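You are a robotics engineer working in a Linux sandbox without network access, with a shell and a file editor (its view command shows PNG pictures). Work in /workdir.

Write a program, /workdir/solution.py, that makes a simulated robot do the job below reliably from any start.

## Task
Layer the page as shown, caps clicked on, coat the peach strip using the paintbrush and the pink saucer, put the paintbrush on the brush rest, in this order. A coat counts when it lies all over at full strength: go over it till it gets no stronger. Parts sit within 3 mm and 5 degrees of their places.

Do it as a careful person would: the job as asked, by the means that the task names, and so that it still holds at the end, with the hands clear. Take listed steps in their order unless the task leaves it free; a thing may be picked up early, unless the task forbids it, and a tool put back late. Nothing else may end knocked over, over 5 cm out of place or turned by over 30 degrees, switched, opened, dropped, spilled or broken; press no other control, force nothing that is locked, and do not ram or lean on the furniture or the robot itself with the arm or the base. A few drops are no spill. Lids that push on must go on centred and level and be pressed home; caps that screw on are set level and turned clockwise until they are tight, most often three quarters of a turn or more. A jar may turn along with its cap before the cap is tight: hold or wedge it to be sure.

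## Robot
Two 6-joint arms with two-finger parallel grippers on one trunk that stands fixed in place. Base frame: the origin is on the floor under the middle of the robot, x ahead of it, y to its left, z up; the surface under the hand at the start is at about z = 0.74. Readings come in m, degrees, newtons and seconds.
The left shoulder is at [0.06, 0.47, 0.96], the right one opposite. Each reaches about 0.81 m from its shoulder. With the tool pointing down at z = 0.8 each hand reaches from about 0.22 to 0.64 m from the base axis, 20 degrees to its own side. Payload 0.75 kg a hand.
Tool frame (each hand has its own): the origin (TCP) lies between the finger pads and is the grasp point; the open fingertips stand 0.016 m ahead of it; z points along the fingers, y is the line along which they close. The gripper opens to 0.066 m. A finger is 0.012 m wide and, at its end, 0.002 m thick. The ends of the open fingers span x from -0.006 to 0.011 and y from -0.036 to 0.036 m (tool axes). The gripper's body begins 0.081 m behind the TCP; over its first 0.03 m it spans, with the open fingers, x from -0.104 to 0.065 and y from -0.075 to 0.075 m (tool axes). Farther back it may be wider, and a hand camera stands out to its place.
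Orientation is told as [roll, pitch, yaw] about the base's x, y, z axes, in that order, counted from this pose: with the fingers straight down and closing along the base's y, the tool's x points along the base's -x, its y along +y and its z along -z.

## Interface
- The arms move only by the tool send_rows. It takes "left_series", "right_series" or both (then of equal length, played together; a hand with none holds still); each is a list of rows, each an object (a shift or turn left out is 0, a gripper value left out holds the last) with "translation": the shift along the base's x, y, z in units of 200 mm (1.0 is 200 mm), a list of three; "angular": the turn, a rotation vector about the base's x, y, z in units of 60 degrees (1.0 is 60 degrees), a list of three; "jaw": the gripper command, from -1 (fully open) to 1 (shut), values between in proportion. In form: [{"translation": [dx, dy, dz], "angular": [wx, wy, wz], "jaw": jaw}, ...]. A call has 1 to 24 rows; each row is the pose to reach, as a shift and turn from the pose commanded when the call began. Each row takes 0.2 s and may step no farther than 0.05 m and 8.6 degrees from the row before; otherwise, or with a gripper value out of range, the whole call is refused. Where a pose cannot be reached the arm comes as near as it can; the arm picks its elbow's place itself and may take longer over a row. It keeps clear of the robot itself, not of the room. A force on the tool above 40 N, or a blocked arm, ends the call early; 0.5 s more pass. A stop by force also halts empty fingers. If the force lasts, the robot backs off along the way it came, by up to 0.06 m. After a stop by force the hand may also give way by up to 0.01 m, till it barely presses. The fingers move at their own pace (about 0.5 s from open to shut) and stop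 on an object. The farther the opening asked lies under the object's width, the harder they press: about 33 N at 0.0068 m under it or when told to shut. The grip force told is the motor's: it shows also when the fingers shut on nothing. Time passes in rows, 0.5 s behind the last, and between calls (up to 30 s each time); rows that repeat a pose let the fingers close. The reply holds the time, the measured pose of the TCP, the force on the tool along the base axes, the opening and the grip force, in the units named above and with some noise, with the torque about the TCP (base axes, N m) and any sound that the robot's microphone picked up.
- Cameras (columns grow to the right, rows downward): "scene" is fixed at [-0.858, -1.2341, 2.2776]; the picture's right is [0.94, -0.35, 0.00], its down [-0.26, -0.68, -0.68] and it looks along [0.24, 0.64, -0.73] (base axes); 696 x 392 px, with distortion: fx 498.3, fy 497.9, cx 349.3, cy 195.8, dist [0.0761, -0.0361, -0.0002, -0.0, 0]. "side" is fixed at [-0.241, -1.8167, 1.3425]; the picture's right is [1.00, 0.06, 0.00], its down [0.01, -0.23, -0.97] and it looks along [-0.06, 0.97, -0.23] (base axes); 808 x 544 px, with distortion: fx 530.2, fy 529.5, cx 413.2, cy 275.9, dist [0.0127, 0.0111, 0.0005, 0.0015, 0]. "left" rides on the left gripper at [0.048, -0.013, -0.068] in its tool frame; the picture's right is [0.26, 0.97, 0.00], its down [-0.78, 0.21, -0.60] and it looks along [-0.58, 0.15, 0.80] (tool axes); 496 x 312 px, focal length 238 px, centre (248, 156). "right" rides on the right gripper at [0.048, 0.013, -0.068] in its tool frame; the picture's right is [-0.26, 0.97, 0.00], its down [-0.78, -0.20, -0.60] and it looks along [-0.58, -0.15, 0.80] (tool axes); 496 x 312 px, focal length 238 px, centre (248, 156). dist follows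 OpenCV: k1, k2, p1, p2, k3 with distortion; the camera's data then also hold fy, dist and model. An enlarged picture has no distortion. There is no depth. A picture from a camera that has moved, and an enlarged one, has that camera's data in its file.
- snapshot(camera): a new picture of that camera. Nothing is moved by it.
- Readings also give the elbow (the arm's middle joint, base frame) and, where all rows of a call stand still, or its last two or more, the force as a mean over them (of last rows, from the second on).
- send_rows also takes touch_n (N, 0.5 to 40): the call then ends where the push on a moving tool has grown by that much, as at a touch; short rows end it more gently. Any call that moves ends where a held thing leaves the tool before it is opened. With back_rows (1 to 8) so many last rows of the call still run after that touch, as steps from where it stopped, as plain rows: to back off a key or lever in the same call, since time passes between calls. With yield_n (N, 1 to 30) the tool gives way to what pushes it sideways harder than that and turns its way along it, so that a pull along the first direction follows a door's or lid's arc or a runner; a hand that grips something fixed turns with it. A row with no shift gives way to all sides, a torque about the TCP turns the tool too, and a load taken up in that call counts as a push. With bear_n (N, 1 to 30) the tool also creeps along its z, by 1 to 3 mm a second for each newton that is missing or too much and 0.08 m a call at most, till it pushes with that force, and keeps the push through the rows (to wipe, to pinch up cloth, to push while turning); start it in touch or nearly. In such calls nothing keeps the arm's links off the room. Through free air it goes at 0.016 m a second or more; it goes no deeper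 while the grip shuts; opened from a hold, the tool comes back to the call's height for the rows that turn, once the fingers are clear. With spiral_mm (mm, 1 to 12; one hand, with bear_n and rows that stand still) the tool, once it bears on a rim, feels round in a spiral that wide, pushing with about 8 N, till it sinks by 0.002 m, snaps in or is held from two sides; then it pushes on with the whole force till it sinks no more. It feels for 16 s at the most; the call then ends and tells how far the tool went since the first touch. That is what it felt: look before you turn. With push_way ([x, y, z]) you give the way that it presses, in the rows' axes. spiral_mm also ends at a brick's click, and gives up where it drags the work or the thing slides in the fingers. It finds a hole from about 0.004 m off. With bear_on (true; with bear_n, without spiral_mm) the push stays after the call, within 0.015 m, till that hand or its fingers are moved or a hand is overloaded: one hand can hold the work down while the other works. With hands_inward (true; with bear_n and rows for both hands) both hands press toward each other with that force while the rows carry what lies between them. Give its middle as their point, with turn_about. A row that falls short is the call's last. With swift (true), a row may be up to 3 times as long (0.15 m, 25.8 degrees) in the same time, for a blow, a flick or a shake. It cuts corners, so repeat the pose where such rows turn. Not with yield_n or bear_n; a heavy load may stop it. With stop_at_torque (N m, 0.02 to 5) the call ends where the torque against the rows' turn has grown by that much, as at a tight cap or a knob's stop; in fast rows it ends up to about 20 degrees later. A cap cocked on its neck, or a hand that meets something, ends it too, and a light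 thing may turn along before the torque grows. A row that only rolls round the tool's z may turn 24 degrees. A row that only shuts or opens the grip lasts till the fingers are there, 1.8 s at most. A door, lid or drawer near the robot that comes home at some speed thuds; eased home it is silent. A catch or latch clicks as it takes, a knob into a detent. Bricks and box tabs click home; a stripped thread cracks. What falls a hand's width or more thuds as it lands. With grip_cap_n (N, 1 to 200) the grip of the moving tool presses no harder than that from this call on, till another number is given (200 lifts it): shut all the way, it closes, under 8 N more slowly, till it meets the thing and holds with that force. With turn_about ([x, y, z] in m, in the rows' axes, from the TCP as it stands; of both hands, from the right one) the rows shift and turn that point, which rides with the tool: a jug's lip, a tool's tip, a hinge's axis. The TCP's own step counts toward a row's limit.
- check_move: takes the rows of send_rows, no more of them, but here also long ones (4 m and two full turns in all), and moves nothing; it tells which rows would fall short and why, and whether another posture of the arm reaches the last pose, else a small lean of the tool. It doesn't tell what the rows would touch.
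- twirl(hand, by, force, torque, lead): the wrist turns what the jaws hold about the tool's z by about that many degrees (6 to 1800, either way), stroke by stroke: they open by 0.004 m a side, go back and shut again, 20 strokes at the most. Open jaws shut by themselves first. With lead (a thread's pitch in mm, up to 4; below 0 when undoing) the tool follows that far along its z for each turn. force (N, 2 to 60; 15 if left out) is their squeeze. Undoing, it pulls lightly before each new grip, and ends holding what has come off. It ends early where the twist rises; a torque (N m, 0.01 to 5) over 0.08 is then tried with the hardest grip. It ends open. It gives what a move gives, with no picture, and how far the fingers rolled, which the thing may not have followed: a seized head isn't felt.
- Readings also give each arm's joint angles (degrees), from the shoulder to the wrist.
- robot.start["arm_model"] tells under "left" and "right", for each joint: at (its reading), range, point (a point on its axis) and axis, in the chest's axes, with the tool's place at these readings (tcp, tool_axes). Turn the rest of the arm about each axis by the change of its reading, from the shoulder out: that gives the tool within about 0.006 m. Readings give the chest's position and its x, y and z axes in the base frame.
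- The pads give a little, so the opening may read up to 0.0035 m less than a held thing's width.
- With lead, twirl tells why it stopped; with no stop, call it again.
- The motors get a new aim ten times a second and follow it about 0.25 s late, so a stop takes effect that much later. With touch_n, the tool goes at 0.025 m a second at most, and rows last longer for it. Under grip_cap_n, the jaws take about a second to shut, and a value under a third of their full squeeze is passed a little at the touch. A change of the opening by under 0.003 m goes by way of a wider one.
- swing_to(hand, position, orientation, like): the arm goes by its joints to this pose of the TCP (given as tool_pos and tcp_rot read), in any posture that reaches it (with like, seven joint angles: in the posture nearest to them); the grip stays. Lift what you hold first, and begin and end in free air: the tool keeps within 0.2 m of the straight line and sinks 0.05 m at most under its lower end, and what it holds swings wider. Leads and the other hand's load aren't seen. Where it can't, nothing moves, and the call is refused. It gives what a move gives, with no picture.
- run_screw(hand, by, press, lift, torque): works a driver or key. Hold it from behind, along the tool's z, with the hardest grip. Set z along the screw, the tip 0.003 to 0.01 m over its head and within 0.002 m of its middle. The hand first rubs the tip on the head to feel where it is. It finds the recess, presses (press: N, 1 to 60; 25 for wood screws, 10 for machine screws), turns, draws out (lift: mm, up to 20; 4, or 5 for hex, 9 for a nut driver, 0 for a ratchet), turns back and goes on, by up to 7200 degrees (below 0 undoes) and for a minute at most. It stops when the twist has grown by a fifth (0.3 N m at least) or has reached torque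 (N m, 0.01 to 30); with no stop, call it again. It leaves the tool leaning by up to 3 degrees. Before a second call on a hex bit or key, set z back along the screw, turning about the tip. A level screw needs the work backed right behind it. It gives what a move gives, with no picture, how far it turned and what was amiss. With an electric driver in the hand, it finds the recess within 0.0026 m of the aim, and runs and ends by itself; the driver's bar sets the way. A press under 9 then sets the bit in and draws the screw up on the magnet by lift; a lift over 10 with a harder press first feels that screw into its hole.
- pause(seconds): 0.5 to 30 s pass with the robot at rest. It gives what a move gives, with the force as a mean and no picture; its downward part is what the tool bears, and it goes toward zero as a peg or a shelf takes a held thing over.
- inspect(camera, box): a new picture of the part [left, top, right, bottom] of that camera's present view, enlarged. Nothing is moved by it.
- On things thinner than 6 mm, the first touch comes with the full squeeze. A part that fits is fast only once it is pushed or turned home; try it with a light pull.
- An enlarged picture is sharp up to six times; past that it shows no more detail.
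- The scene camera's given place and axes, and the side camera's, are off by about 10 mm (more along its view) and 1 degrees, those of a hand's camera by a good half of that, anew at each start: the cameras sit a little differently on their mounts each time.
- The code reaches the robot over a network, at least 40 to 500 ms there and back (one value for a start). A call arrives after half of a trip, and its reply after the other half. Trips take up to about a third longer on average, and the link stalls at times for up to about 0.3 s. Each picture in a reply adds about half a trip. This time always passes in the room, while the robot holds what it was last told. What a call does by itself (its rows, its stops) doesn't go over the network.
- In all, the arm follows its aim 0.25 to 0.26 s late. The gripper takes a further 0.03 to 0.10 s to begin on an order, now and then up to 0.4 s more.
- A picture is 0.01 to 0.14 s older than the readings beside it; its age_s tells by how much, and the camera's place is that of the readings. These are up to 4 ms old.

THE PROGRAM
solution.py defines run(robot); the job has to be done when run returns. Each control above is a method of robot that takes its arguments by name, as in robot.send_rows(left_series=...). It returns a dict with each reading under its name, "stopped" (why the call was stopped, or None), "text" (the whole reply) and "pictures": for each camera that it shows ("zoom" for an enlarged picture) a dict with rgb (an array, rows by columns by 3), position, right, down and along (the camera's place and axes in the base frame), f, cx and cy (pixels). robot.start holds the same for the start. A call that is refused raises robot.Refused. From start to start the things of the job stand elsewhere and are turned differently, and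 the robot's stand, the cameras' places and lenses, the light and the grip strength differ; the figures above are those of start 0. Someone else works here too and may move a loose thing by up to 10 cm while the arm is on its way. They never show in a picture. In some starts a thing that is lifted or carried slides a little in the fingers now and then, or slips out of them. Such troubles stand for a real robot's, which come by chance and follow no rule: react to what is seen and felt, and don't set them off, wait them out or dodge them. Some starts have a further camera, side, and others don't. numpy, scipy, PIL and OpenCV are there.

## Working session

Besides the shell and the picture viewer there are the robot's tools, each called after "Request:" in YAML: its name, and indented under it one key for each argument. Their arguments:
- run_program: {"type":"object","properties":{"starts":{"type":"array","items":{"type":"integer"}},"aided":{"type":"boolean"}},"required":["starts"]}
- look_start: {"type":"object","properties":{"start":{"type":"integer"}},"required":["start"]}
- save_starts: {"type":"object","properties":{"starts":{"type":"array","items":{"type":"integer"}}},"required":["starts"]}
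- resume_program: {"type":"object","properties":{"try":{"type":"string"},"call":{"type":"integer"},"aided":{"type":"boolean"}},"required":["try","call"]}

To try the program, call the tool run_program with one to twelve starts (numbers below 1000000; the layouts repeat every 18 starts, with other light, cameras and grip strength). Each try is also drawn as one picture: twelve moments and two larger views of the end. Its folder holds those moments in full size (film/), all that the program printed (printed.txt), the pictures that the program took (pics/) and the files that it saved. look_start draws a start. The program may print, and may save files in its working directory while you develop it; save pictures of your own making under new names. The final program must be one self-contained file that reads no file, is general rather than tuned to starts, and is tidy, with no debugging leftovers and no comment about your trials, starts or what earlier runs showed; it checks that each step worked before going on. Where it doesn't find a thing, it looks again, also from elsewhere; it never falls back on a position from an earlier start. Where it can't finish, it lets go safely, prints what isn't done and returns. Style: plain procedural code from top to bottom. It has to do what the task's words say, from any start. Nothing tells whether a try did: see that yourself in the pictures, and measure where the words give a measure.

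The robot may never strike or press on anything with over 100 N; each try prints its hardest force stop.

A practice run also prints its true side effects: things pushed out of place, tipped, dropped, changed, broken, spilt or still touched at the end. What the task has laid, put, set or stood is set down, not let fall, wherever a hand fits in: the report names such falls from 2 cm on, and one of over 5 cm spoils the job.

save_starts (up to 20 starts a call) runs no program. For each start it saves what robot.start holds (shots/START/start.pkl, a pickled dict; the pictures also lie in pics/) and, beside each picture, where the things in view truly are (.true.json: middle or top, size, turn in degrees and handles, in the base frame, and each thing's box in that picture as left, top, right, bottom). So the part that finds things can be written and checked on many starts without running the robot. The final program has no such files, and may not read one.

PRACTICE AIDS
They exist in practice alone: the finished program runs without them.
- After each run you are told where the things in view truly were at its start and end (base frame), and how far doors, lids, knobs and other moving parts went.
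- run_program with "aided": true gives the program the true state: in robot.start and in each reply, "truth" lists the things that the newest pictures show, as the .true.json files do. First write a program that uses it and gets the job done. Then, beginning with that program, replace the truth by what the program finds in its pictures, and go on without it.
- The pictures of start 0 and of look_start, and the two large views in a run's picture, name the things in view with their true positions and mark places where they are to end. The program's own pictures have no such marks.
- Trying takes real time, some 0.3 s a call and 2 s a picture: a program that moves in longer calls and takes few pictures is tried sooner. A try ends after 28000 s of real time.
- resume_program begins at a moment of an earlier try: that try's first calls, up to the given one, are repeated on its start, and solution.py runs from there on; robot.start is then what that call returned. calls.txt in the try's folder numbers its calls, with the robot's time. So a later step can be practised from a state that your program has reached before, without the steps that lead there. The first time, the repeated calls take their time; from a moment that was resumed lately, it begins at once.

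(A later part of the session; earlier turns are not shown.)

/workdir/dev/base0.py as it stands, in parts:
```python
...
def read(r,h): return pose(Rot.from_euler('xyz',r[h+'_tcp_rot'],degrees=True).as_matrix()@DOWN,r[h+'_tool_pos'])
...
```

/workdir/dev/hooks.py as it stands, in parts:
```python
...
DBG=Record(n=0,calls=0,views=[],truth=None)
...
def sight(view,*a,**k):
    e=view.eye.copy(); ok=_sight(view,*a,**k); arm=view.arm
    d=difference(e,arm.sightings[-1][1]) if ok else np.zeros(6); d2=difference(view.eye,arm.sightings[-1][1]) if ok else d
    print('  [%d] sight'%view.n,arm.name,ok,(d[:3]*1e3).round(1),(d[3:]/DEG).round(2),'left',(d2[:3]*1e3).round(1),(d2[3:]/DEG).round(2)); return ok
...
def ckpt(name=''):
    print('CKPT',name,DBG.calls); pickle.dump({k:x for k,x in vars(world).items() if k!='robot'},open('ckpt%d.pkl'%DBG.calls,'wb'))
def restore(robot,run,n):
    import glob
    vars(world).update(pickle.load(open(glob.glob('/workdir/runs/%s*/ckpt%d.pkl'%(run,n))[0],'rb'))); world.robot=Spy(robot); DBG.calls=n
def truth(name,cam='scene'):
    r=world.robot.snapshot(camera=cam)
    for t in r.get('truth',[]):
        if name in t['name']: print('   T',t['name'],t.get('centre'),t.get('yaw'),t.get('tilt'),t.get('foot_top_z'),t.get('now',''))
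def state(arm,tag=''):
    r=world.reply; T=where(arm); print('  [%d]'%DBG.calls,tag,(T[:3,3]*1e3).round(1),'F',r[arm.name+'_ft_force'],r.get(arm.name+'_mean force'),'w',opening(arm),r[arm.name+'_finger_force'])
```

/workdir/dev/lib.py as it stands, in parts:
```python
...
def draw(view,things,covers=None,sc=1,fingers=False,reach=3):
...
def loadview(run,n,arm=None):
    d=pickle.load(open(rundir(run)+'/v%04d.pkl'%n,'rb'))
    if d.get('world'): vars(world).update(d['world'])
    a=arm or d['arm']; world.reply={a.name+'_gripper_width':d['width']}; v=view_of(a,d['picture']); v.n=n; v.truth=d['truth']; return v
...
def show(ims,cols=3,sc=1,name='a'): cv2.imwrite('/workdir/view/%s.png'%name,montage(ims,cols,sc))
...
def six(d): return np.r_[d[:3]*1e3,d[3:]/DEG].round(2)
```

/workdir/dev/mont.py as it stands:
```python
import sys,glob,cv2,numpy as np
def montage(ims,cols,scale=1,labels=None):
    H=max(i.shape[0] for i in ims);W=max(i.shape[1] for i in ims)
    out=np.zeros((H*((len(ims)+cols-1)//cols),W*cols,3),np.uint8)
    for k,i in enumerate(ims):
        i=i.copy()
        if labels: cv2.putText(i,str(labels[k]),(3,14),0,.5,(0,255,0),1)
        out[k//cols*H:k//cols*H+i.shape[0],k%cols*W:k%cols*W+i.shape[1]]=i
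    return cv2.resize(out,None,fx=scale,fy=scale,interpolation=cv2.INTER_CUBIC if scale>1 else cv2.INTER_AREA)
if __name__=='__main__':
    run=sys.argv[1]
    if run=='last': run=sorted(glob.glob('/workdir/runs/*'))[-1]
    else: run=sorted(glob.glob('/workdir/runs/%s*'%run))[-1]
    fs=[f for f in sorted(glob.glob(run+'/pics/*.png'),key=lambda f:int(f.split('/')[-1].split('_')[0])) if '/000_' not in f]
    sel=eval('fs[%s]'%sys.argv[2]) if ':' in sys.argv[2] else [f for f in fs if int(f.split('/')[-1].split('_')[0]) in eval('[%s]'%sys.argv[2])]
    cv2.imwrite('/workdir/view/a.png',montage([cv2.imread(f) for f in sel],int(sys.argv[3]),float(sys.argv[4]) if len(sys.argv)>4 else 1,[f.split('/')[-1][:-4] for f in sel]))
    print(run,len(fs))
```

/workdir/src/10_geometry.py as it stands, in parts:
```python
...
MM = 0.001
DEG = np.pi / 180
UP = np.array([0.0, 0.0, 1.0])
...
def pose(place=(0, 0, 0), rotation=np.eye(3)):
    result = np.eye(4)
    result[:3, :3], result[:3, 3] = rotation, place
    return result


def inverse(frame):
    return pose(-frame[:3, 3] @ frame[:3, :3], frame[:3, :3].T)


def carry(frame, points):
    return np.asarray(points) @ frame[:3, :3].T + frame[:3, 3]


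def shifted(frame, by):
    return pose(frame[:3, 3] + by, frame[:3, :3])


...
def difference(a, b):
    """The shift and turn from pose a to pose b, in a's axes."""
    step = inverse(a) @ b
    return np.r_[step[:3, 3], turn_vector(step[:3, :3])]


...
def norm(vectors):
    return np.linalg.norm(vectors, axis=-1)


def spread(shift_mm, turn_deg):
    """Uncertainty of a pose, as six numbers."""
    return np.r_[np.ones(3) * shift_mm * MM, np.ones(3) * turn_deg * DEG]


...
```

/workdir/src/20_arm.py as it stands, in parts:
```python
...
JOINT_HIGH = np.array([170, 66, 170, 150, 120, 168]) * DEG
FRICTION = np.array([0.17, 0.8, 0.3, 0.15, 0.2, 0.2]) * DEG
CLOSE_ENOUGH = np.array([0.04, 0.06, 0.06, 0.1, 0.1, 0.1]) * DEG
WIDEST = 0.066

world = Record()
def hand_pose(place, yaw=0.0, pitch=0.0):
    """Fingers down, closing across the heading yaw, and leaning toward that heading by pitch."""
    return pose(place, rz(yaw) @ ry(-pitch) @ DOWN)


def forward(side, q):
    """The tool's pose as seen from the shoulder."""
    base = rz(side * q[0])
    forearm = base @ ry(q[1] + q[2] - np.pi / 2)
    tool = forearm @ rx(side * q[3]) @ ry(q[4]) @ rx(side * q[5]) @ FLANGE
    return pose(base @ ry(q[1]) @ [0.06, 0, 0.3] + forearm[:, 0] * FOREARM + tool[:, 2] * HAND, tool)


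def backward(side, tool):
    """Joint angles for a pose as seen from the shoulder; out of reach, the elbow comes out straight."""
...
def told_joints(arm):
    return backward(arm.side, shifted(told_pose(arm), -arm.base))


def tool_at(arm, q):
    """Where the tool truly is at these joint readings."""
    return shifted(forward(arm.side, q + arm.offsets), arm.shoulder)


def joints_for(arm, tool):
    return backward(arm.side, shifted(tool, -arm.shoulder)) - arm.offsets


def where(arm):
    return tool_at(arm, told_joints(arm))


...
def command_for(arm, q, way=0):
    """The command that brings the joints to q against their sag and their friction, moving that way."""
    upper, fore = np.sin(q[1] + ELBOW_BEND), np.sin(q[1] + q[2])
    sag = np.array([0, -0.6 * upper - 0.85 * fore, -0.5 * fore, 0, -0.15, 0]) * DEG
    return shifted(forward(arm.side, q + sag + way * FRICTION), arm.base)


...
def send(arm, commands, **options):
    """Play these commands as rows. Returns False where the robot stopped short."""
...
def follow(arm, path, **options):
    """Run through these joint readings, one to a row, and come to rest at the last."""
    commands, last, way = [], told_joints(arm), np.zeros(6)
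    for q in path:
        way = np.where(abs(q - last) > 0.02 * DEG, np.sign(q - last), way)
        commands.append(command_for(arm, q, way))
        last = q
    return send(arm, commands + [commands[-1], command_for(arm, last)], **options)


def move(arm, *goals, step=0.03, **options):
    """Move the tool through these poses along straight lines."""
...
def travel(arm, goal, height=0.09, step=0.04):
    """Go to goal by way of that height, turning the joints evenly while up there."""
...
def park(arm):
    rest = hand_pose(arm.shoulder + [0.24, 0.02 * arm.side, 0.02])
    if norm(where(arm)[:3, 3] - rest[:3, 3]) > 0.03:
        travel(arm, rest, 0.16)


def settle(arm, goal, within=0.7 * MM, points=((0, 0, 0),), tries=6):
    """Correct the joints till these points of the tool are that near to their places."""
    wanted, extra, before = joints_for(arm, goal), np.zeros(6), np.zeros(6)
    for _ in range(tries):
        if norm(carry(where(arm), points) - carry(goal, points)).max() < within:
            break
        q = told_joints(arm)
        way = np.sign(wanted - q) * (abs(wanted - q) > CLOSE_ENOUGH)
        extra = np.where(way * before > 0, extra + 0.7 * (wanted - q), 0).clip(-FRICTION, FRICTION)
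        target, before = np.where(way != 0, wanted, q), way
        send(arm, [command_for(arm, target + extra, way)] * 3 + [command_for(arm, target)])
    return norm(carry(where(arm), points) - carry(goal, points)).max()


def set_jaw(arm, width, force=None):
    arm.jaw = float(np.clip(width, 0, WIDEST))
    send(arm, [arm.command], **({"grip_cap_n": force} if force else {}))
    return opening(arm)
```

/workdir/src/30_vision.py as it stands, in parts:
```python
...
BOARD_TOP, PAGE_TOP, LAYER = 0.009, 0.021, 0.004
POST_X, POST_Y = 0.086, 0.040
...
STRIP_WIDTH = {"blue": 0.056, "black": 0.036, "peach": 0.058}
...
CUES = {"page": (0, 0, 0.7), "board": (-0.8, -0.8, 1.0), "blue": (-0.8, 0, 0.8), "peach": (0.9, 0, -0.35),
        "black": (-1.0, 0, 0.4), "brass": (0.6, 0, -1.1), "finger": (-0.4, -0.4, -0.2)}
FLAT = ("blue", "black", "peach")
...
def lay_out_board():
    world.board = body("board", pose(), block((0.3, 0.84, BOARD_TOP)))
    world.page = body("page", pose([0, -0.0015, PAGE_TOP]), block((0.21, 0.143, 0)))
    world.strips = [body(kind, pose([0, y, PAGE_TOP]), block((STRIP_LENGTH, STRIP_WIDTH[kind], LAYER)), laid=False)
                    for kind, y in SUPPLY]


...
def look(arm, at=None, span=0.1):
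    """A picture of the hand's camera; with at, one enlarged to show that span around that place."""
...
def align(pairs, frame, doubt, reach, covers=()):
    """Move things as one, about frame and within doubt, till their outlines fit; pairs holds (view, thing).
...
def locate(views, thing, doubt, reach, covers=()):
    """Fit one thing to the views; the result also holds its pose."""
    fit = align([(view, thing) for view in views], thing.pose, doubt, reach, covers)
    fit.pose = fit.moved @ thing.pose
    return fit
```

```bash
cd /workdir; cat dev/mk.sh dev/hooks.py dev/lib.py dev/x1.py dev/x2.py dev/x3.py
```

```text
#!/bin/bash
# mk.sh [experiment] : assemble solution.py
cd /workdir; if [ -z "$1" ]; then cat src/*.py > solution.py; else cat src/*.py dev/hooks.py dev/$1.py > solution.py; fi; python3 -c "import ast;ast.parse(open('solution.py').read())"

# ================= debug hooks
import pickle, copy, time, os
import sys,types
_m=types.ModuleType('rec'); _m.Record=Record; Record.__module__='rec'; sys.modules['rec']=_m
np.set_printoptions(precision=4,suppress=True,linewidth=200)
DBG=Record(n=0,calls=0,views=[],truth=None)
class Spy:
    def __init__(s,r): s.r=r; s.start=r.start; s.Refused=r.Refused
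    def __getattr__(s,k):
        f=getattr(s.r,k)
        def g(**a):
            r=f(**a); DBG.calls+=1
            if 'truth' in r: DBG.truth=r['truth']
            if r.get('stopped'): print('  [%d] STOPPED'%DBG.calls,r['stopped'])
            for l in r.get('text','').split('\n'):
                if any(w in l.lower() for w in('sound','heard','click','thud')): print('  [%d]'%DBG.calls,l[:200])
            return r
        return g
_view_of=view_of
def view_of(arm,picture):
    v=_view_of(arm,picture); v.n=DBG.calls
    w=copy.deepcopy({k:x for k,x in vars(world).items() if k not in('robot','reply','views')}) if getattr(DBG,'deep',0) else None
    pickle.dump(dict(picture=picture,arm=arm,width=v.width,world=w,truth=DBG.truth),open('v%04d.pkl'%DBG.calls,'wb'))
    return v
_sight=sight
def sight(view,*a,**k):
    e=view.eye.copy(); ok=_sight(view,*a,**k); arm=view.arm
    d=difference(e,arm.sightings[-1][1]) if ok else np.zeros(6); d2=difference(view.eye,arm.sightings[-1][1]) if ok else d
    print('  [%d] sight'%view.n,arm.name,ok,(d[:3]*1e3).round(1),(d[3:]/DEG).round(2),'left',(d2[:3]*1e3).round(1),(d2[3:]/DEG).round(2)); return ok
def showcal(arm): print(arm.name,'off',(arm.offsets/DEG).round(2),'sh',arm.shoulder.round(4),'mount',((arm.mount-arm.told_mount)[:3,3]*1e3).round(1),(turn_vector(arm.mount[:3,:3]@arm.told_mount[:3,:3].T)/DEG).round(2))
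def ckpt(name=''):
    print('CKPT',name,DBG.calls); pickle.dump({k:x for k,x in vars(world).items() if k!='robot'},open('ckpt%d.pkl'%DBG.calls,'wb'))
def restore(robot,run,n):
    import glob
    vars(world).update(pickle.load(open(glob.glob('/workdir/runs/%s*/ckpt%d.pkl'%(run,n))[0],'rb'))); world.robot=Spy(robot); DBG.calls=n
def truth(name,cam='scene'):
    r=world.robot.snapshot(camera=cam)
    for t in r.get('truth',[]):
        if name in t['name']: print('   T',t['name'],t.get('centre'),t.get('yaw'),t.get('tilt'),t.get('foot_top_z'),t.get('now',''))
def state(arm,tag=''):
    r=world.reply; T=where(arm); print('  [%d]'%DBG.calls,tag,(T[:3,3]*1e3).round(1),'F',r[arm.name+'_ft_force'],r.get(arm.name+'_mean force'),'w',opening(arm),r[arm.name+'_finger_force'])
import glob,json,pickle,sys,time,__main__
exec(''.join(open(f).read() for f in sorted(glob.glob('/workdir/src/*.py'))))
import sys,types
_m=types.ModuleType('rec'); _m.Record=Record; Record.__module__='rec'; sys.modules['rec']=_m
from mont import montage
np.set_printoptions(precision=4,suppress=True,linewidth=200)
def draw(view,things,covers=None,sc=1,fingers=False,reach=3):
    im=cv2.resize(view.rgb[...,::-1].clip(0,255).astype(np.uint8),None,fx=sc,fy=sc,interpolation=cv2.INTER_CUBIC)
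    for t in things:
        for u in outline(view,carry(t.pose,t.points),5/sc)[1]: cv2.circle(im,tuple(np.int32((u+.5)*sc)),0 if sc>1 else 1,(0,255,0),-1)
        if covers is not None:
            for u in trace(view,t,t.pose,reach,covers)[1]: cv2.circle(im,tuple(np.int32((u+.5)*sc)),1,(0,0,255),-1)
    if fingers: e=cv2.Canny(cv2.resize(view.fingers.astype(np.uint8)*255,None,fx=sc,fy=sc),50,100)>0; im[e]=(255,0,255)
    cv2.putText(im,str(getattr(view,'n','')),(3,14),0,.5,(0,255,255),1)
    return im
def rundir(run): return sorted(glob.glob('/workdir/runs/%s*'%run))[-1]
def loadview(run,n,arm=None):
    d=pickle.load(open(rundir(run)+'/v%04d.pkl'%n,'rb'))
    if d.get('world'): vars(world).update(d['world'])
    a=arm or d['arm']; world.reply={a.name+'_gripper_width':d['width']}; v=view_of(a,d['picture']); v.n=n; v.truth=d['truth']; return v
def nums(run): return [int(f[-8:-4]) for f in sorted(glob.glob(rundir(run)+'/v*.pkl'))]
def show(ims,cols=3,sc=1,name='a'): cv2.imwrite('/workdir/view/%s.png'%name,montage(ims,cols,sc))
def showcal(arm): print(arm.name,'off',(arm.offsets/DEG).round(2),'sh',arm.shoulder.round(4),'mount',((arm.mount-arm.told_mount)[:3,3]*1e3).round(1),(turn_vector(arm.mount[:3,:3]@arm.told_mount[:3,:3].T)/DEG).round(2))
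def six(d): return np.r_[d[:3]*1e3,d[3:]/DEG].round(2)
def run(robot):
    world.robot=Spy(robot); world.reply=robot.start; lay_out_board()
    world.left,world.right=L,R=make_arm('left',-1),make_arm('right',1)
    for arm in (L,R): swing(arm,told_joints(arm))
    park(L); calibrate_arm(R); showcal(R); park(R); calibrate_arm(L); showcal(L); ckpt()
    s=world.strips[1]; arm=L
    G=hand_pose([-.05,0,.016-.001],0,10*DEG)
    travel(arm,shifted(s.pose@G,.03*UP)); v=look(arm); sight(v)
    f=locate([v],s,spread(3,2),6); print('strip',difference(s.pose,f.pose)*1e3,f.share)
    move(arm,s.pose@G,step=.01); print(settle(arm,s.pose@G)); state(arm,'at')
    set_jaw(arm,0,10); state(arm,'gripped'); look(arm)
    move(arm,shifted(s.pose@G,.04*UP),step=.015); state(arm,'lifted')
    seat=pose([0,POST_Y,PAGE_TOP]); travel(arm,shifted(seat@G,.024*UP),.075,.03); v=look(arm)
    world.strips.remove(s); sight(v); s.pose=v.tool@inverse(G)
    f=locate([v],s,spread(3,3),9); print('held',difference(s.pose,f.pose)*1e3,f.share); G=inverse(f.pose)@v.tool
    holes=carry(inverse(G),[[-POST_X,0,0],[POST_X,0,0]])
    print(settle(arm,shifted(seat@G,.019*UP),points=holes)); look(arm); ckpt()
    for z in (.012,.006,.003): move(arm,shifted(seat@G,z*UP),step=.004); state(arm,'down')
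    look(arm); set_jaw(arm,WIDEST); move(arm,shifted(seat@G,.05*UP)); look(arm); truth('blue')
def strip(arm,s,seat,pitch=10):
    G=hand_pose([-.05,0,.016-.001],0,pitch*DEG); set_jaw(arm,min(WIDEST,STRIP_WIDTH[s.kind]+.014))
    travel(arm,shifted(s.pose@G,.03*UP))
    move(arm,s.pose@G,step=.01); print(settle(arm,s.pose@G,1*MM)); state(arm,'at')
    set_jaw(arm,0,10); state(arm,'gripped')
    travel(arm,shifted(seat@G,(.047-seat[2,3])*UP),.075,.03); v=look(arm)
    world.strips.remove(s); s.pose=v.tool@inverse(G); sight(v)
    f=locate([v],s,spread(3,3),9); print('held',difference(s.pose,f.pose)*1e3,f.share); G=inverse(f.pose)@v.tool
    holes=carry(inverse(G),[[-POST_X,0,0],[POST_X,0,0]])
    top=.041 if seat[1,3]==0 else .037
    print(settle(arm,shifted(seat@G,(top+.003-seat[2,3])*UP),points=holes))
    move(arm,shifted(seat@G,.003*UP),step=.004); state(arm,'down')
    set_jaw(arm,min(WIDEST,STRIP_WIDTH[s.kind]+.010)); move(arm,shifted(seat@G,.05*UP)); s.pose=seat; world.strips.append(s)
def run(robot):
    restore(robot,'012',42); L,R=world.left,world.right; S=list(world.strips)
    strip(L,S[1],pose([0,POST_Y,PAGE_TOP])); park(L)
    strip(R,S[0],pose([0,-POST_Y,PAGE_TOP])); park(R)
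    strip(L,S[2],pose([0,-POST_Y,PAGE_TOP+.004]))
    strip(L,S[3],pose([0,POST_Y,PAGE_TOP+.004]))
    strip(L,S[4],pose([0,0,PAGE_TOP+.008]))
    truth('strip')
    for x,y,yaw,p in ((-.1,0,0,10),(-.09,.04,-40,20),(.07,0,-30,20),(.07,.04,-60,20)):
        travel(L,hand_pose([x,y,.075],yaw*DEG,p*DEG)); look(L); look(L,[np.sign(x)*POST_X,y,.035],.04)
    park(L); ckpt()
def servo(arm,goal,points,gain=1.,cross=.6,tries=6,lim=.6):
    errs=[]; way=np.zeros(6); band=np.array([.12,.8,.3,.15,.2,.2])*DEG; c0=backward(arm.side,shifted(arm.command,-arm.base)); c=c0.copy()
    def miss(q):
        T=tool_at(arm,q); return np.r_[((carry(goal,points)-carry(T,points))*[1,1,.5]).ravel(),difference(T,goal)[3:]*.03]
    for _ in range(tries):
        q=told_joints(arm); e=miss(q); d=carry(goal,points)-carry(tool_at(arm,q),points); errs.append((norm(d[:,:2]).max()*1e3,abs(d[:,2]).max()*1e3))
        J=np.array([e-miss(q+s) for s in np.eye(6)*1e-4]).T/1e-4; J[:,1]=0
        dq=np.linalg.solve(J.T@J+np.eye(6)*.03**2,J.T@e)
        new=np.sign(dq)*(abs(dq)*norm(J.T)>.15*MM)
        c+=gain*dq*(new!=0)+(new-way)*band*cross*(new!=0); way=np.where(new==0,way,new)
        c[1]=c0[1]-np.clip((c-c0)[2]+(c-c0)[4],-lim*DEG,lim*DEG)
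        send(arm,[shifted(forward(arm.side,c),arm.base)])
    return errs
def run(robot):
    restore(robot,'012',42); L,R=world.left,world.right; arm=L
    for cross,gain in ((.6,1),(.3,.8)):
      rng=np.random.default_rng(0)
      for pts in ([[0,0,.01]],[[.036,0,.015],[-.136,0,.015]]):
        E=[]
        for i in range(7):
            T=hand_pose([rng.uniform(-.086,.05),rng.uniform(-.04,.04),.08],rng.uniform(-30,0)*DEG,rng.uniform(10,25)*DEG); travel(arm,T,.1)
            E.append(servo(arm,T,np.array(pts),gain,cross))
        E=np.array(E); print(cross,gain); print(np.c_[E[...,0],-E[...,1]].round(1))
```

View /workdir/start0/pics/000_scene.png

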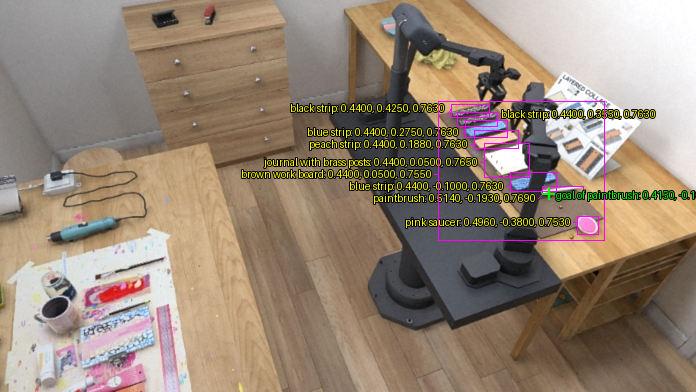

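```bash
cd /workdir; ls start0/pics shots/0 runs/013_start0 | head -80; python3 -c "
import json
d=json.load(open([f for f in __import__('glob').glob('shots/0/pics/*scene*.true.json')][0]))
for t in (d if isinstance(d,list) else d.get('things',d)): print(t)
"
```

```text
runs/013_start0:
calls.txt
ckpt143.pkl
film
film.png
pics
printed.txt
solution.py
v0053.pkl
v0070.pkl
v0085.pkl
v0104.pkl
v0120.pkl
v0132.pkl
v0133.pkl
v0135.pkl
v0136.pkl
v0138.pkl
v0139.pkl
v0141.pkl
v0142.pkl

shots/0:
pics
start.pkl

start0/pics:
000_left.json
000_left.png
000_right.json
000_right.png
000_scene.json
000_scene.png
000_side.json
000_side.png
{'name': 'blue strip', 'centre': [0.44, 0.275, 0.763], 'size': [0.056, 0.2, 0.004], 'yaw': -90.0, 'tilt': 0, 'foot_top_z': [0.761, 0.765], 'box': [465, 120, 507, 137]}
{'name': 'blue strip', 'centre': [0.44, -0.1, 0.763], 'size': [0.056, 0.2, 0.004], 'yaw': -90.0, 'tilt': 0, 'foot_top_z': [0.761, 0.765], 'box': [510, 172, 556, 191]}
{'name': 'black strip', 'centre': [0.44, 0.355, 0.763], 'size': [0.036, 0.2, 0.004], 'yaw': -90.0, 'tilt': 0, 'foot_top_z': [0.761, 0.765], 'box': [457, 112, 497, 126]}
{'name': 'black strip', 'centre': [0.44, 0.425, 0.763], 'size': [0.036, 0.2, 0.004], 'yaw': -90.0, 'tilt': 0, 'foot_top_z': [0.761, 0.765], 'box': [451, 104, 489, 117]}
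{'name': 'peach strip', 'centre': [0.44, 0.188, 0.763], 'size': [0.058, 0.2, 0.004], 'yaw': -90.0, 'tilt': 0, 'foot_top_z': [0.761, 0.765], 'box': [474, 130, 518, 148]}
{'name': 'post cap', 'centre': [0.461, -0.264, 0.755], 'size': [0.014, 0.014, 0.012], 'yaw': 53.0, 'tilt': 0, 'foot_top_z': [0.749, 0.761]}
{'name': 'post cap', 'centre': [0.576, -0.062, 0.755], 'size': [0.014, 0.014, 0.012], 'yaw': -141.0, 'tilt': 0, 'foot_top_z': [0.749, 0.761]}
{'name': 'post cap', 'centre': [0.283, 0.088, 0.747], 'size': [0.014, 0.014, 0.012], 'yaw': 86.0, 'tilt': 89, 'foot_top_z': [0.739, 0.755]}
{'name': 'post cap', 'centre': [0.49, -0.226, 0.755], 'size': [0.014, 0.014, 0.012], 'yaw': -106.0, 'tilt': 0, 'foot_top_z': [0.749, 0.761]}
{'name': 'post cap', 'centre': [0.407, -0.405, 0.746], 'size': [0.014, 0.014, 0.012], 'yaw': 103.0, 'tilt': 0, 'foot_top_z': [0.74, 0.752]}
{'name': 'paintbrush', 'centre': [0.514, -0.193, 0.769], 'size': [0.192, 0.021, 0.013], 'yaw': 171.0, 'tilt': 3, 'foot_top_z': [0.757, 0.78], 'box': [542, 186, 583, 194]}
{'name': 'pink saucer', 'centre': [0.496, -0.38, 0.753], 'size': [0.08, 0.08, 0.013], 'yaw': 12.0, 'tilt': 14, 'foot_top_z': [0.736, 0.771], 'box': [577, 216, 598, 234]}
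{'name': 'brush rest', 'top': [0.415, -0.185, 0.765], 'size': [0.04, 0.2], 'yaw': 90.0}
{'name': 'paintbrush bristles', 'centre': [0.41, -0.177, 0.773], 'moves': 'turns', 'axis': [-0.15, -0.99, 0.01], 'pivot': [0.419, -0.178, 0.773], 'now': 0.1, 'shut_open': [-45.0, 45.0]}
{'name': 'journal with brass posts', 'centre': [0.44, 0.05, 0.765], 'size': [0.146, 0.21, 0.032], 'yaw': -90.0, 'tilt': 0, 'foot_top_z': [0.749, 0.781], 'box': [484, 143, 529, 177]}
{'name': 'brown work board', 'centre': [0.44, 0.05, 0.755], 'size': [0.84, 0.3, 0.03], 'yaw': -90.0, 'tilt': 0, 'foot_top_z': [0.74, 0.77], 'box': [438, 101, 604, 240]}
```

```bash
cd /workdir; python3 - <<'E'
import re
s=open('src/20_arm.py').read()
a=s.index('def settle('); b=s.index('def set_jaw(')
s=s[:a]+'''def off_by(arm, goal, points):
    """How far these points of the tool are from their places, sideways and (at half weight) in height."""
    gaps = carry(goal, points) - carry(where(arm), points)
    return max(norm(gaps[:, :2]).max(), abs(gaps[:, 2]).max() / 2)


def settle(arm, goal, within=0.7 * MM, points=((0, 0, 0),), tries=7):
    """Edge toward goal till these points of the tool are that near. Returns how near they are.

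    The joint that lifts the upper arm sticks, so the others do the fine work.
    """
    def misses(q):
        tool = tool_at(arm, q)
        return np.r_[((carry(goal, points) - carry(tool, points)) * [1, 1, 0.5]).ravel(), difference(tool, goal)[3:] * 0.03]

    first = None
    for _ in range(tries):
        if off_by(arm, goal, points) < within:
            break
        q = told_joints(arm)
        if abs(joints_for(arm, goal) - q)[1] > 0.6 * DEG:
            move(arm, goal)
            first = None
            continue
        if first is None:
            first, change, way = backward(arm.side, shifted(arm.command, -arm.base)), np.zeros(6), np.zeros(6)
        slopes = np.array([misses(q) - misses(q + step) for step in np.diag([1, 0, 1, 1, 1, 1]) * 1e-4]).T / 1e-4
        step = np.linalg.solve(slopes.T @ slopes + np.eye(6) * 0.03 ** 2, slopes.T @ misses(q))
        moving = abs(step) * norm(slopes.T) > 0.15 * MM
        change += moving * (step + 0.6 * FRICTION * (np.sign(step) - way))
        way = np.where(moving, np.sign(step), way)
        change[1] = -np.clip(change[2] + change[4], -0.6 * DEG, 0.6 * DEG)
        send(arm, [shifted(forward(arm.side, first + change), arm.base)])
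    return off_by(arm, goal, points)


'''+s[b:]
s=s.replace("FRICTION = np.array([0.17,","FRICTION = np.array([0.14,")
s=s.replace("CLOSE_ENOUGH = np.array([0.04, 0.06, 0.06, 0.1, 0.1, 0.1]) * DEG\n","AT_REST = np.array([0, 0.4, 0, 0, 0, 0])\n")
s=s.replace("[commands[-1], command_for(arm, last)]","[commands[-1], command_for(arm, last, AT_REST)]")
open('src/20_arm.py','w').write(s)
E
cat > dev/x4.py <<'E'
def strip(arm,s,seat,pitch=10):
    G=hand_pose([-.064,0,.016-.001],0,pitch*DEG); set_jaw(arm,min(WIDEST,STRIP_WIDTH[s.kind]+.014))
    travel(arm,shifted(s.pose@G,.03*UP))
    move(arm,s.pose@G,step=.01); n=DBG.calls; print('settle',settle(arm,s.pose@G,1*MM)*1e3,DBG.calls-n); state(arm,'at')
    set_jaw(arm,0,10); state(arm,'gripped')
    travel(arm,shifted(seat@G,(.049-seat[2,3])*UP),.075,.03); state(arm,'over'); world.reply=world.robot.pause(seconds=3); state(arm,'3s later'); v=look(arm)
    s.pose=v.tool@inverse(G); s.laid=None; sight(v); s.pose=v.tool@inverse(G)
    f=locate([v],s,spread(3,3),9); print('held',difference(s.pose,f.pose)*1e3,f.share); G=inverse(f.pose)@v.tool
    holes=carry(inverse(G),[[-POST_X,0,0],[POST_X,0,0]])
    top=.041 if seat[1,3]==0 else .037
    n=DBG.calls; print('settle',settle(arm,shifted(seat@G,(top+.003-seat[2,3])*UP),points=holes)*1e3,DBG.calls-n)
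    move(arm,shifted(seat@G,.003*UP),step=.004); state(arm,'down')
    set_jaw(arm,min(WIDEST,STRIP_WIDTH[s.kind]+.010)); move(arm,shifted(seat@G,.05*UP)); s.pose=seat; s.laid=True
def landmarks():
    return [world.board, world.page] + [strip for strip in world.strips if strip.kind != "black" and strip.laid is not None]
def run(robot):
    restore(robot,'012',42); L,R=world.left,world.right; S=list(world.strips)
    strip(L,S[1],pose([0,POST_Y,PAGE_TOP])); park(L)
    strip(R,S[0],pose([0,-POST_Y,PAGE_TOP])); park(R)
    strip(L,S[2],pose([0,-POST_Y,PAGE_TOP+.004]))
    strip(L,S[3],pose([0,POST_Y,PAGE_TOP+.004]))
    strip(L,S[4],pose([0,0,PAGE_TOP+.008]))
    park(L); truth('strip'); ckpt()
E
dev/mk.sh x4
```

```text
(no output)
```

Request:
resume_program:
  try: "012_start0"
  call: 42
  aided: true

```text
start 0: the program ran to its end; ended at 212 s after 81 calls; force stops 0; side effects: none; picture: runs/022_start0/film.png
truly, at the start (base frame, m): blue strip middle [0.44, 0.275, 0.763], turned -90.0 degrees; blue strip middle [0.44, -0.1, 0.763], turned -90.0 degrees; black strip middle [0.44, 0.355, 0.763], turned -90.0 degrees; black strip middle [0.44, 0.425, 0.763], turned -90.0 degrees; peach strip middle [0.44, 0.188, 0.763], turned -90.0 degrees; post cap middle [0.461, -0.264, 0.755], turned 53.0 degrees; post cap middle [0.576, -0.062, 0.755], turned -141.0 degrees; post cap middle [0.283, 0.088, 0.747], turned 86.0 degrees; post cap middle [0.49, -0.226, 0.755], turned -106.0 degrees; post cap middle [0.407, -0.405, 0.746], turned 103.0 degrees; paintbrush middle [0.514, -0.193, 0.769], turned 171.0 degrees; pink saucer middle [0.496, -0.38, 0.753], turned 12.0 degrees; brush rest top [0.415, -0.185, 0.765], turned 90.0 degrees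; paintbrush bristles middle [0.41, -0.177, 0.773], turned to 0.1 degrees (shut -45.0, open 45.0); journal with brass posts middle [0.44, 0.05, 0.765], turned -90.0 degrees; brown work board middle [0.44, 0.05, 0.755], turned -90.0 degrees
truly, at the end (base frame, m): blue strip middle [0.44, 0.091, 0.763], turned -90.0 degrees; blue strip middle [0.441, 0.011, 0.763], turned -90.0 degrees; black strip middle [0.441, 0.01, 0.767], turned -90.0 degrees; black strip middle [0.445, 0.086, 0.777], turned -90.0 degrees; peach strip middle [0.441, 0.05, 0.774], turned -90.0 degrees; post cap middle [0.461, -0.264, 0.755], turned 53.0 degrees; post cap middle [0.49, -0.226, 0.755], turned -106.0 degrees; post cap middle [0.407, -0.405, 0.746], turned 103.0 degrees; paintbrush middle [0.514, -0.193, 0.769], turned 171.0 degrees; pink saucer middle [0.496, -0.38, 0.753], turned 12.0 degrees; brush rest top [0.415, -0.185, 0.765], turned 90.0 degrees; paintbrush bristles middle [0.41, -0.177, 0.773], turned to 0.1 degrees (shut -45.0, open 45.0)
truly, parts that move: paintbrush bristles turns from -45 (shut) to 45 (open) degrees: 0.1 at the start, 0.1 to 0.1 on the way, 0.1 at the end
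.3, -2.8, 0.9] [-2.05, -3.66, -0.19] w 0.0555 9.2
  [68] sight right True [ 0.6  1.2 -0.7] [ 0.18 -0.17 -0.  ] left [ 0.4  0.7 -0.4] [ 0.14 -0.21 -0.02]
held [  1.9653  -1.215   -0.1267  -5.4834  -7.0385 -17.1811] 0.9411764705882353
settle 0.5064666877329588 6
  [75] down [-65.3 -39.9  39.2] F [-1.6, -2.9, 0.1] None w 0.0555 8.4
settle 0.8256245563450504 1
  [82] at [-64.7 304.7  34.3] F [-1.2, 1.9, 1.1] None w 0.051 0.1
  [83] gripped [-64.2 304.5  33.9] F [-1.9, 0.2, 1.1] [-1.35, 0.65, 0.98] w 0.0355 7.8
  [84] over [-66.  -40.8  64.6] F [-1.5, 1.5, 0.1] None w 0.0355 8.7
  [85] 3s later [-65.  -40.8  65. ] F [-1.6, 2.1, 0.1] [-1.5, 1.98, 0.14] w 0.0355 8.3
  [86] sight left True [-0.3 -0.  -0.8] [ 0.14 -0.06 -0.18] left [ 0.1  0.3 -0.2] [ 0.12 -0.05 -0.14]
held [-2.3234 -1.8331  4.3463 26.8844 13.9476  5.7106] 0.8378378378378378
settle 0.6170307432902742 1
  [88] down [-63.1 -40.5  42.4] F [-4.2, 5.0, 5.0] None w 0.0355 8.1
settle 0.6191016885704587 0
  [93] at [-64.5 375.4  34.9] F [-0.2, 0.2, 0.3] None w 0.0505 0.0
  [94] gripped [-63.7 374.2  35.1] F [0.1, -0.6, -1.4] [0.74, 0.09, 0.09] w 0.0355 9.1
  [95] over [-64.9  38.5  63.5] F [-1.1, 2.2, -0.2] None w 0.0355 8.9
  [96] 3s later [-64.5  38.2  63.9] F [-2.0, 2.5, -0.2] [-1.46, 1.89, -0.16] w 0.0355 8.3
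  [97] sight left True [ 0.6  0.4 -0.3] [ 0.02 -0.07 -0.19] left [ 0.3  0.2 -0.2] [ 0.02 -0.04 -0.19]
held [-3.2904 -1.565   3.6672  3.7807 26.534  10.6904] 0.7321428571428571
settle 1.6214243248193891 7
  [105] down [-57.6  38.6  48.6] F [-3.9, 3.3, 10.4] None w 0.0355 8.5
settle 0.7700117816341833 0
  [110] at [-63.4 138.4  35.8] F [0.0, -0.5, 0.3] None w 0.066 0.1
  [111] gripped [-63.3 138.3  35.8] F [-0.6, 0.7, -0.2] [-0.75, 0.36, 0.82] w 0.0575 9.2
  [112] over [-64.9  -0.1  62.3] F [-1.5, 2.7, -0.7] None w 0.0575 9.0
  [113] 3s later [-64.6  -0.6  62.7] F [-1.1, 1.8, -0.2] [-1.31, 1.87, -0.19] w 0.0575 8.2
  [114] sight left True [-0.8 -0.9  0.1] [-0.12  0.1   0.13] left [-0.6 -0.5  0. ] [-0.09  0.09  0.13]
held [-1.3672 -0.5062  0.4105 -0.3688 -6.2324 -8.744 ] 0.9465648854961832
settle 0.23012235452975402 4
  [119] down [-61.7  -1.8  53.1] F [-1.7, 2.3, 6.4] None w 0.0575 8.6
   T blue strip [0.44, 0.091, 0.763] -90.0 0 [0.761, 0.765] 
   T blue strip [0.441, 0.011, 0.763] -90.0 0 [0.761, 0.765] 
   T black strip [0.441, 0.01, 0.767] -90.0 0 [0.765, 0.769] 
   T black strip [0.445, 0.086, 0.777] -90.0 35 [0.765, 0.79] 
   T peach strip [0.441, 0.05, 0.774] -90.0 5 [0.769, 0.778] 
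CKPT  123
```

```bash
cd /workdir; cat > dev/t7.py <<'E'
from lib import *
lay_out_board()
ims=[]
for n in (86,97):
    v=loadview('022',n)
    G=hand_pose([-.064,0,.015],0,10*DEG)
    s=world.strips[2]; s.pose=v.tool@inverse(G)
    f=locate([v],s,spread(3,3),9); print(six(difference(s.pose,f.pose)),f.share); s.pose=f.pose
    ims.append(draw(v,[s],[],2))
show(ims,1)
E
cd dev; python3 t7.py
```

```text
[-2.35 -1.83  4.38  1.27  0.77  0.31] 0.8378378378378378
[-3.74 -1.59  3.77  0.04  1.48  0.61] 0.7192982456140351
```

View /workdir/view/a.png

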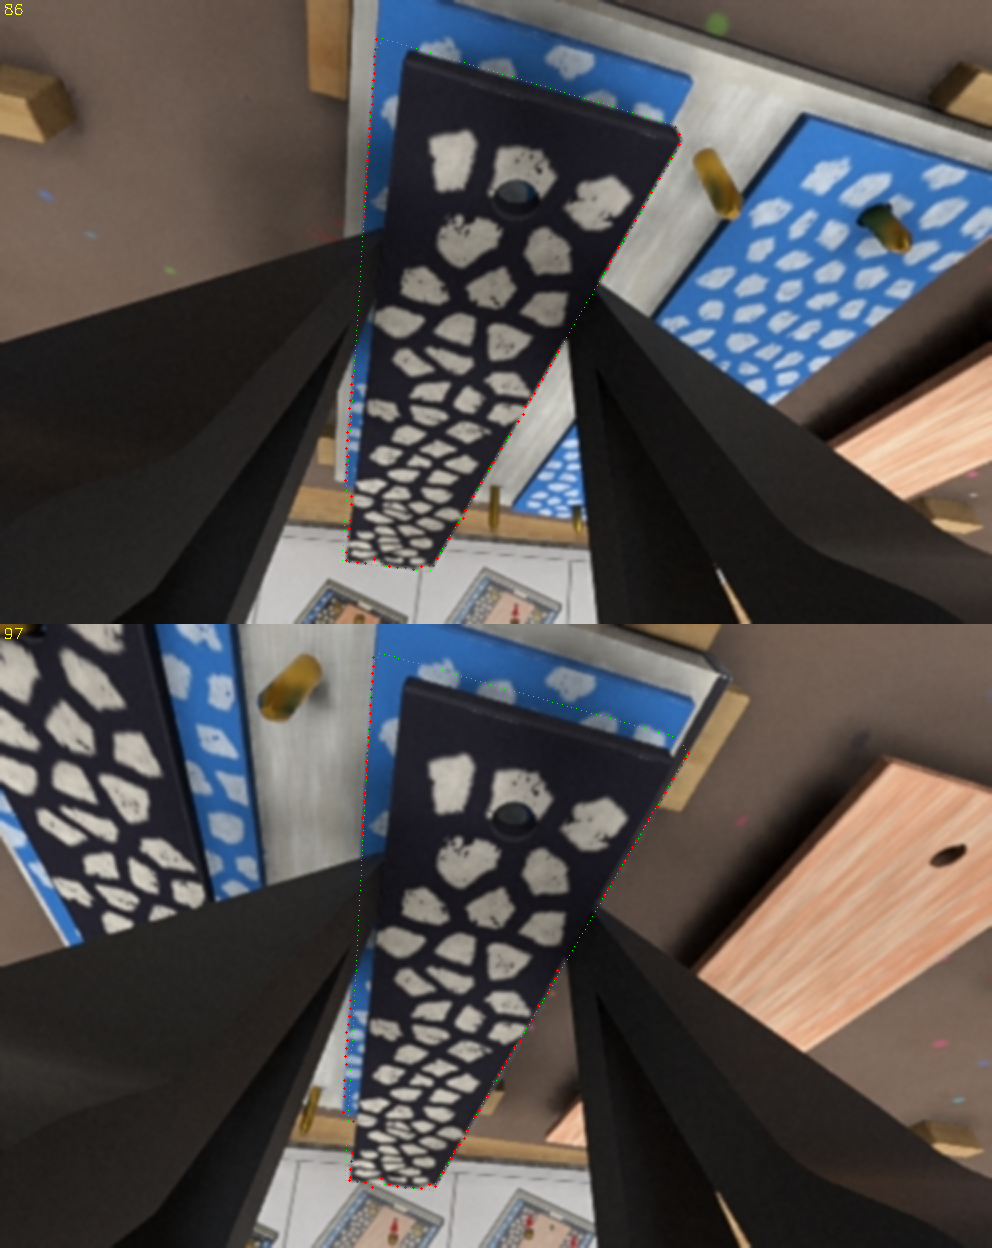

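```bash
cd /workdir; sed -i 's/"black": (-1.0, 0, 0.4)/"black": (0, -0.3, -0.7)/' src/30_vision.py
cat >> src/30_vision.py <<'E'


def locate_held(view, thing, grip, reach=9):
    """Fit a thing in the fingers, which grip it at about that pose. The result also holds the true grip."""
    thing.pose = view.tool @ inverse(grip)
    fit = align([(view, thing)], view.tool, np.array([3 * MM, 0.6 * MM, 3 * MM, DEG, 4 * DEG, DEG]), reach)
    fit.pose = fit.moved @ thing.pose
    fit.grip = inverse(fit.pose) @ view.tool
    return fit
E
cat > dev/t7.py <<'E'
from lib import *
lay_out_board()
for run,n,k in (('022',86,2),('022',97,2),('022',68,0),('022',114,4)):
    v=loadview(run,n)
    G=hand_pose([-.064,0,.015],0,10*DEG)
    s=world.strips[k]
    f=locate_held(v,s,G); print(six(difference(s.pose,f.pose)),f.share)
E
cd dev; python3 t7.py; cd ..
python3 - <<'E'
s=open('dev/x4.py').read()
s=s.replace("f=locate([v],s,spread(3,3),9); print('held',difference(s.pose,f.pose)*1e3,f.share); G=inverse(f.pose)@v.tool","f=locate_held(v,s,G); print('held',difference(s.pose,f.pose)*1e3,f.share); G=f.grip")
s=s.replace("state(arm,'over'); world.reply=world.robot.pause(seconds=3); state(arm,'3s later'); ","")
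open('dev/x4.py','w').write(s)
E
dev/mk.sh x4
```

```text
[-0.38 -0.05  1.41 -0.48 -0.22 -0.03] 0.9565217391304348
[ 0.39  0.44 -0.44 -0.29 -0.01  0.39] 0.8347826086956521
[ 1.99 -1.22 -0.03 -0.16 -0.46 -0.99] 0.9411764705882353
[-1.36 -0.52  0.39  0.   -0.35 -0.51] 0.9465648854961832
```

Request:
resume_program:
  try: "012_start0"
  call: 42
  aided: true

```text
start 0: the program ran to its end; ended at 190 s after 73 calls; force stops 0; side effects: none; picture: runs/023_start0/film.png
truly, at the start (base frame, m): blue strip middle [0.44, 0.275, 0.763], turned -90.0 degrees; blue strip middle [0.44, -0.1, 0.763], turned -90.0 degrees; black strip middle [0.44, 0.355, 0.763], turned -90.0 degrees; black strip middle [0.44, 0.425, 0.763], turned -90.0 degrees; peach strip middle [0.44, 0.188, 0.763], turned -90.0 degrees; post cap middle [0.461, -0.264, 0.755], turned 53.0 degrees; post cap middle [0.576, -0.062, 0.755], turned -141.0 degrees; post cap middle [0.283, 0.088, 0.747], turned 86.0 degrees; post cap middle [0.49, -0.226, 0.755], turned -106.0 degrees; post cap middle [0.407, -0.405, 0.746], turned 103.0 degrees; paintbrush middle [0.514, -0.193, 0.769], turned 171.0 degrees; pink saucer middle [0.496, -0.38, 0.753], turned 12.0 degrees; brush rest top [0.415, -0.185, 0.765], turned 90.0 degrees; paintbrush bristles middle [0.41, -0.177, 0.773], turned to 0.1 degrees (shut -45.0, open 45.0); journal with brass posts middle [0.44, 0.05, 0.765], turned -90.0 degrees; brown work board middle [0.44, 0.05, 0.755], turned -90.0 degrees
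truly, at the end (base frame, m): blue strip middle [0.44, 0.09, 0.763], turned -90.0 degrees; blue strip middle [0.44, 0.01, 0.763], turned -90.0 degrees; black strip middle [0.441, 0.009, 0.767], turned -90.0 degrees; black strip middle [0.44, 0.09, 0.767], turned -90.0 degrees; peach strip middle [0.44, 0.049, 0.771], turned -90.0 degrees; post cap middle [0.461, -0.264, 0.755], turned 53.0 degrees; post cap middle [0.49, -0.226, 0.755], turned -106.0 degrees; post cap middle [0.407, -0.405, 0.746], turned 103.0 degrees; paintbrush middle [0.514, -0.193, 0.769], turned 171.0 degrees; pink saucer middle [0.496, -0.38, 0.753], turned 12.0 degrees; brush rest top [0.415, -0.185, 0.765], turned 90.0 degrees; paintbrush bristles middle [0.41, -0.177, 0.773], turned to 0.1 degrees (shut -45.0, open 45.0)
truly, parts that move: paintbrush bristles turns from -45 (shut) to 45 (open) degrees: 0.1 at the start, 0.1 to 0.1 on the way, 0.1 at the end

  [47] gripped [-63.5 225.6  35.1] F [0.6, -0.1, 0.4] [-0.89, 0.43, -0.51] w 0.0555 9.2
  [49] sight left True [0.2 0.1 0. ] [-0.04  0.06 -0.11] left [0.1 0.  0.1] [-0.03  0.06 -0.11]
held [ -0.6323  -1.2183   0.5781  -4.6669  -5.5397 -20.6957] 0.984375
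settle 0.5714580663417582 2
  [52] down [-63.3  39.3  40.2] F [0.4, -0.5, 0.6] None w 0.0555 9.1
settle 0.47408278924609787 1
  [59] at [ -63.7 -150.4   35.7] F [-1.3, -1.4, 0.2] None w 0.066 0.2
  [60] gripped [ -63.4 -150.3   36. ] F [-0.2, -0.4, -0.3] [-0.78, -1.13, -0.1] w 0.0555 9.0
  [62] sight right True [ 1.   0.9 -1. ] [ 0.11 -0.19  0.05] left [ 0.6  0.5 -0.5] [ 0.08 -0.24  0.01]
held [-0.0224 -0.0285 -0.2818 -4.7692 -6.1702  0.0345] 0.9256198347107438
settle 0.5727694336087052 5
  [68] down [-63.8 -39.8  38.7] F [-2.5, -3.3, 0.4] None w 0.0555 9.1
settle 0.914787379128798 0
  [74] at [-64.2 304.5  34.2] F [0.1, 0.4, -0.2] None w 0.051 0.1
  [75] gripped [-64.1 304.5  34.3] F [0.3, 0.3, -0.1] [-0.24, 0.08, -0.16] w 0.0355 7.9
  [77] sight left True [-0.1  0.7 -0.4] [ 0.16  0.02 -0.14] left [ 0.1  0.5 -0.2] [ 0.15  0.   -0.12]
held [-0.6826 -0.1406  0.5147 -6.919  -0.6602 -1.7893] 0.9396551724137931
settle 0.6961944005238747 3
  [81] down [-62.4 -41.6  44.1] F [0.1, 0.2, -0.2] None w 0.0355 8.2
settle 0.5860216693819249 1
  [87] at [-64.6 375.1  35.4] F [-2.1, 0.7, 0.3] None w 0.0505 0.0
  [88] gripped [-62.7 373.3  36.4] F [-3.1, -0.1, 0.6] [-1.74, 0.23, 0.88] w 0.0355 8.6
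  [90] sight left True [ 0.5  0.2 -0. ] [-0.03 -0.14 -0.1 ] left [ 0.3  0.1 -0. ] [-0.03 -0.09 -0.09]
held [-1.4545  0.437  -1.3213 -5.2766 -5.4634  7.1704] 0.8983050847457628
settle 0.15717442152503144 7
  [98] down [-62.6  39.3  44.3] F [0.0, -0.4, 0.9] None w 0.0355 9.1
settle 0.6540362313554844 0
  [103] at [-64.5 137.6  34.7] F [0.5, -0.2, -0.4] None w 0.066 0.0
  [104] gripped [-64.4 137.4  34.8] F [-0.8, 0.0, 0.2] [-0.37, 0.33, -0.06] w 0.0575 8.5
  [106] sight left True [-0.2 -0.3 -0.3] [0.01 0.11 0.15] left [-0.2 -0.1 -0.2] [0.   0.09 0.14]
held [-0.2794  0.0001  1.3413 -1.8901 -5.826  -0.0266] 0.8294573643410853
settle 0.6591451715927255 4
  [111] down [-63.8  -1.2  46. ] F [-1.3, 0.7, 0.4] None w 0.0575 8.3
   T blue strip [0.44, 0.09, 0.763] -90.0 0 [0.761, 0.765] 
   T blue strip [0.44, 0.01, 0.763] -90.0 0 [0.761, 0.765] 
   T black strip [0.441, 0.009, 0.767] -90.0 0 [0.765, 0.769] 
   T black strip [0.44, 0.09, 0.767] -90.0 0 [0.765, 0.769] 
   T peach strip [0.44, 0.049, 0.771] -90.0 0 [0.769, 0.773] 
CKPT  115
```

```bash
cd /workdir; cat > dev/x5.py <<'E'
def run(robot):
    restore(robot,'023',115); L,R=world.left,world.right; arm=R
    c=np.array([-.157,.038,.007])
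    for yaw,p in ((-80,25),(-20,5)):
        travel(L,shifted(hand_pose(c,yaw*DEG,p*DEG),.05*UP)); v=look(L); sight(v); look(L,c,.04)
    park(L)
    travel(R,shifted(hand_pose(c,85*DEG,25*DEG),.05*UP)); v=look(R); sight(v); look(R,c,.04)
    c=np.array([.021,-.314,.009])
    G=hand_pose([.0036,0,.0175]); set_jaw(arm,.03)
    travel(arm,shifted(pose(c)@G,.03*UP)); v=look(arm); sight(v); look(arm,c,.04)
    move(arm,shifted(pose(c)@G,.004*UP),step=.01); print(settle(arm,pose(c)@G)*1e3); state(arm,'at'); look(arm)
    set_jaw(arm,0,200); state(arm,'gripped'); look(arm)
    seat=pose([-POST_X,-POST_Y,.029])
    travel(arm,shifted(seat@G,.016*UP),.08); v=look(arm); sight(v); look(arm,carry(v.tool,[0,0,.012]),.04)
    print(settle(arm,shifted(seat@G,.011*UP),points=[[.0036,0,.0175]])*1e3); state(arm,'above'); look(arm,carry(v.tool,[0,0,.012]),.04); ckpt()
    for z in (.006,.003,0,-.003,-.006,-.009,-.012):
        send(arm,[shifted(arm.command,-(.005 if z==.006 else .003)*UP)]*3); state(arm,'z%g'%z); 
    print(world.reply['text']); look(arm,carry(v.tool,[0,0,.012]),.04)
    truth('cap','right')
    set_jaw(arm,.03); move(arm,shifted(seat@G,.04*UP)); look(arm,seat[:3,3],.04); truth('cap','right')
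E
dev/mk.sh x5
```

```text
(no output)
```

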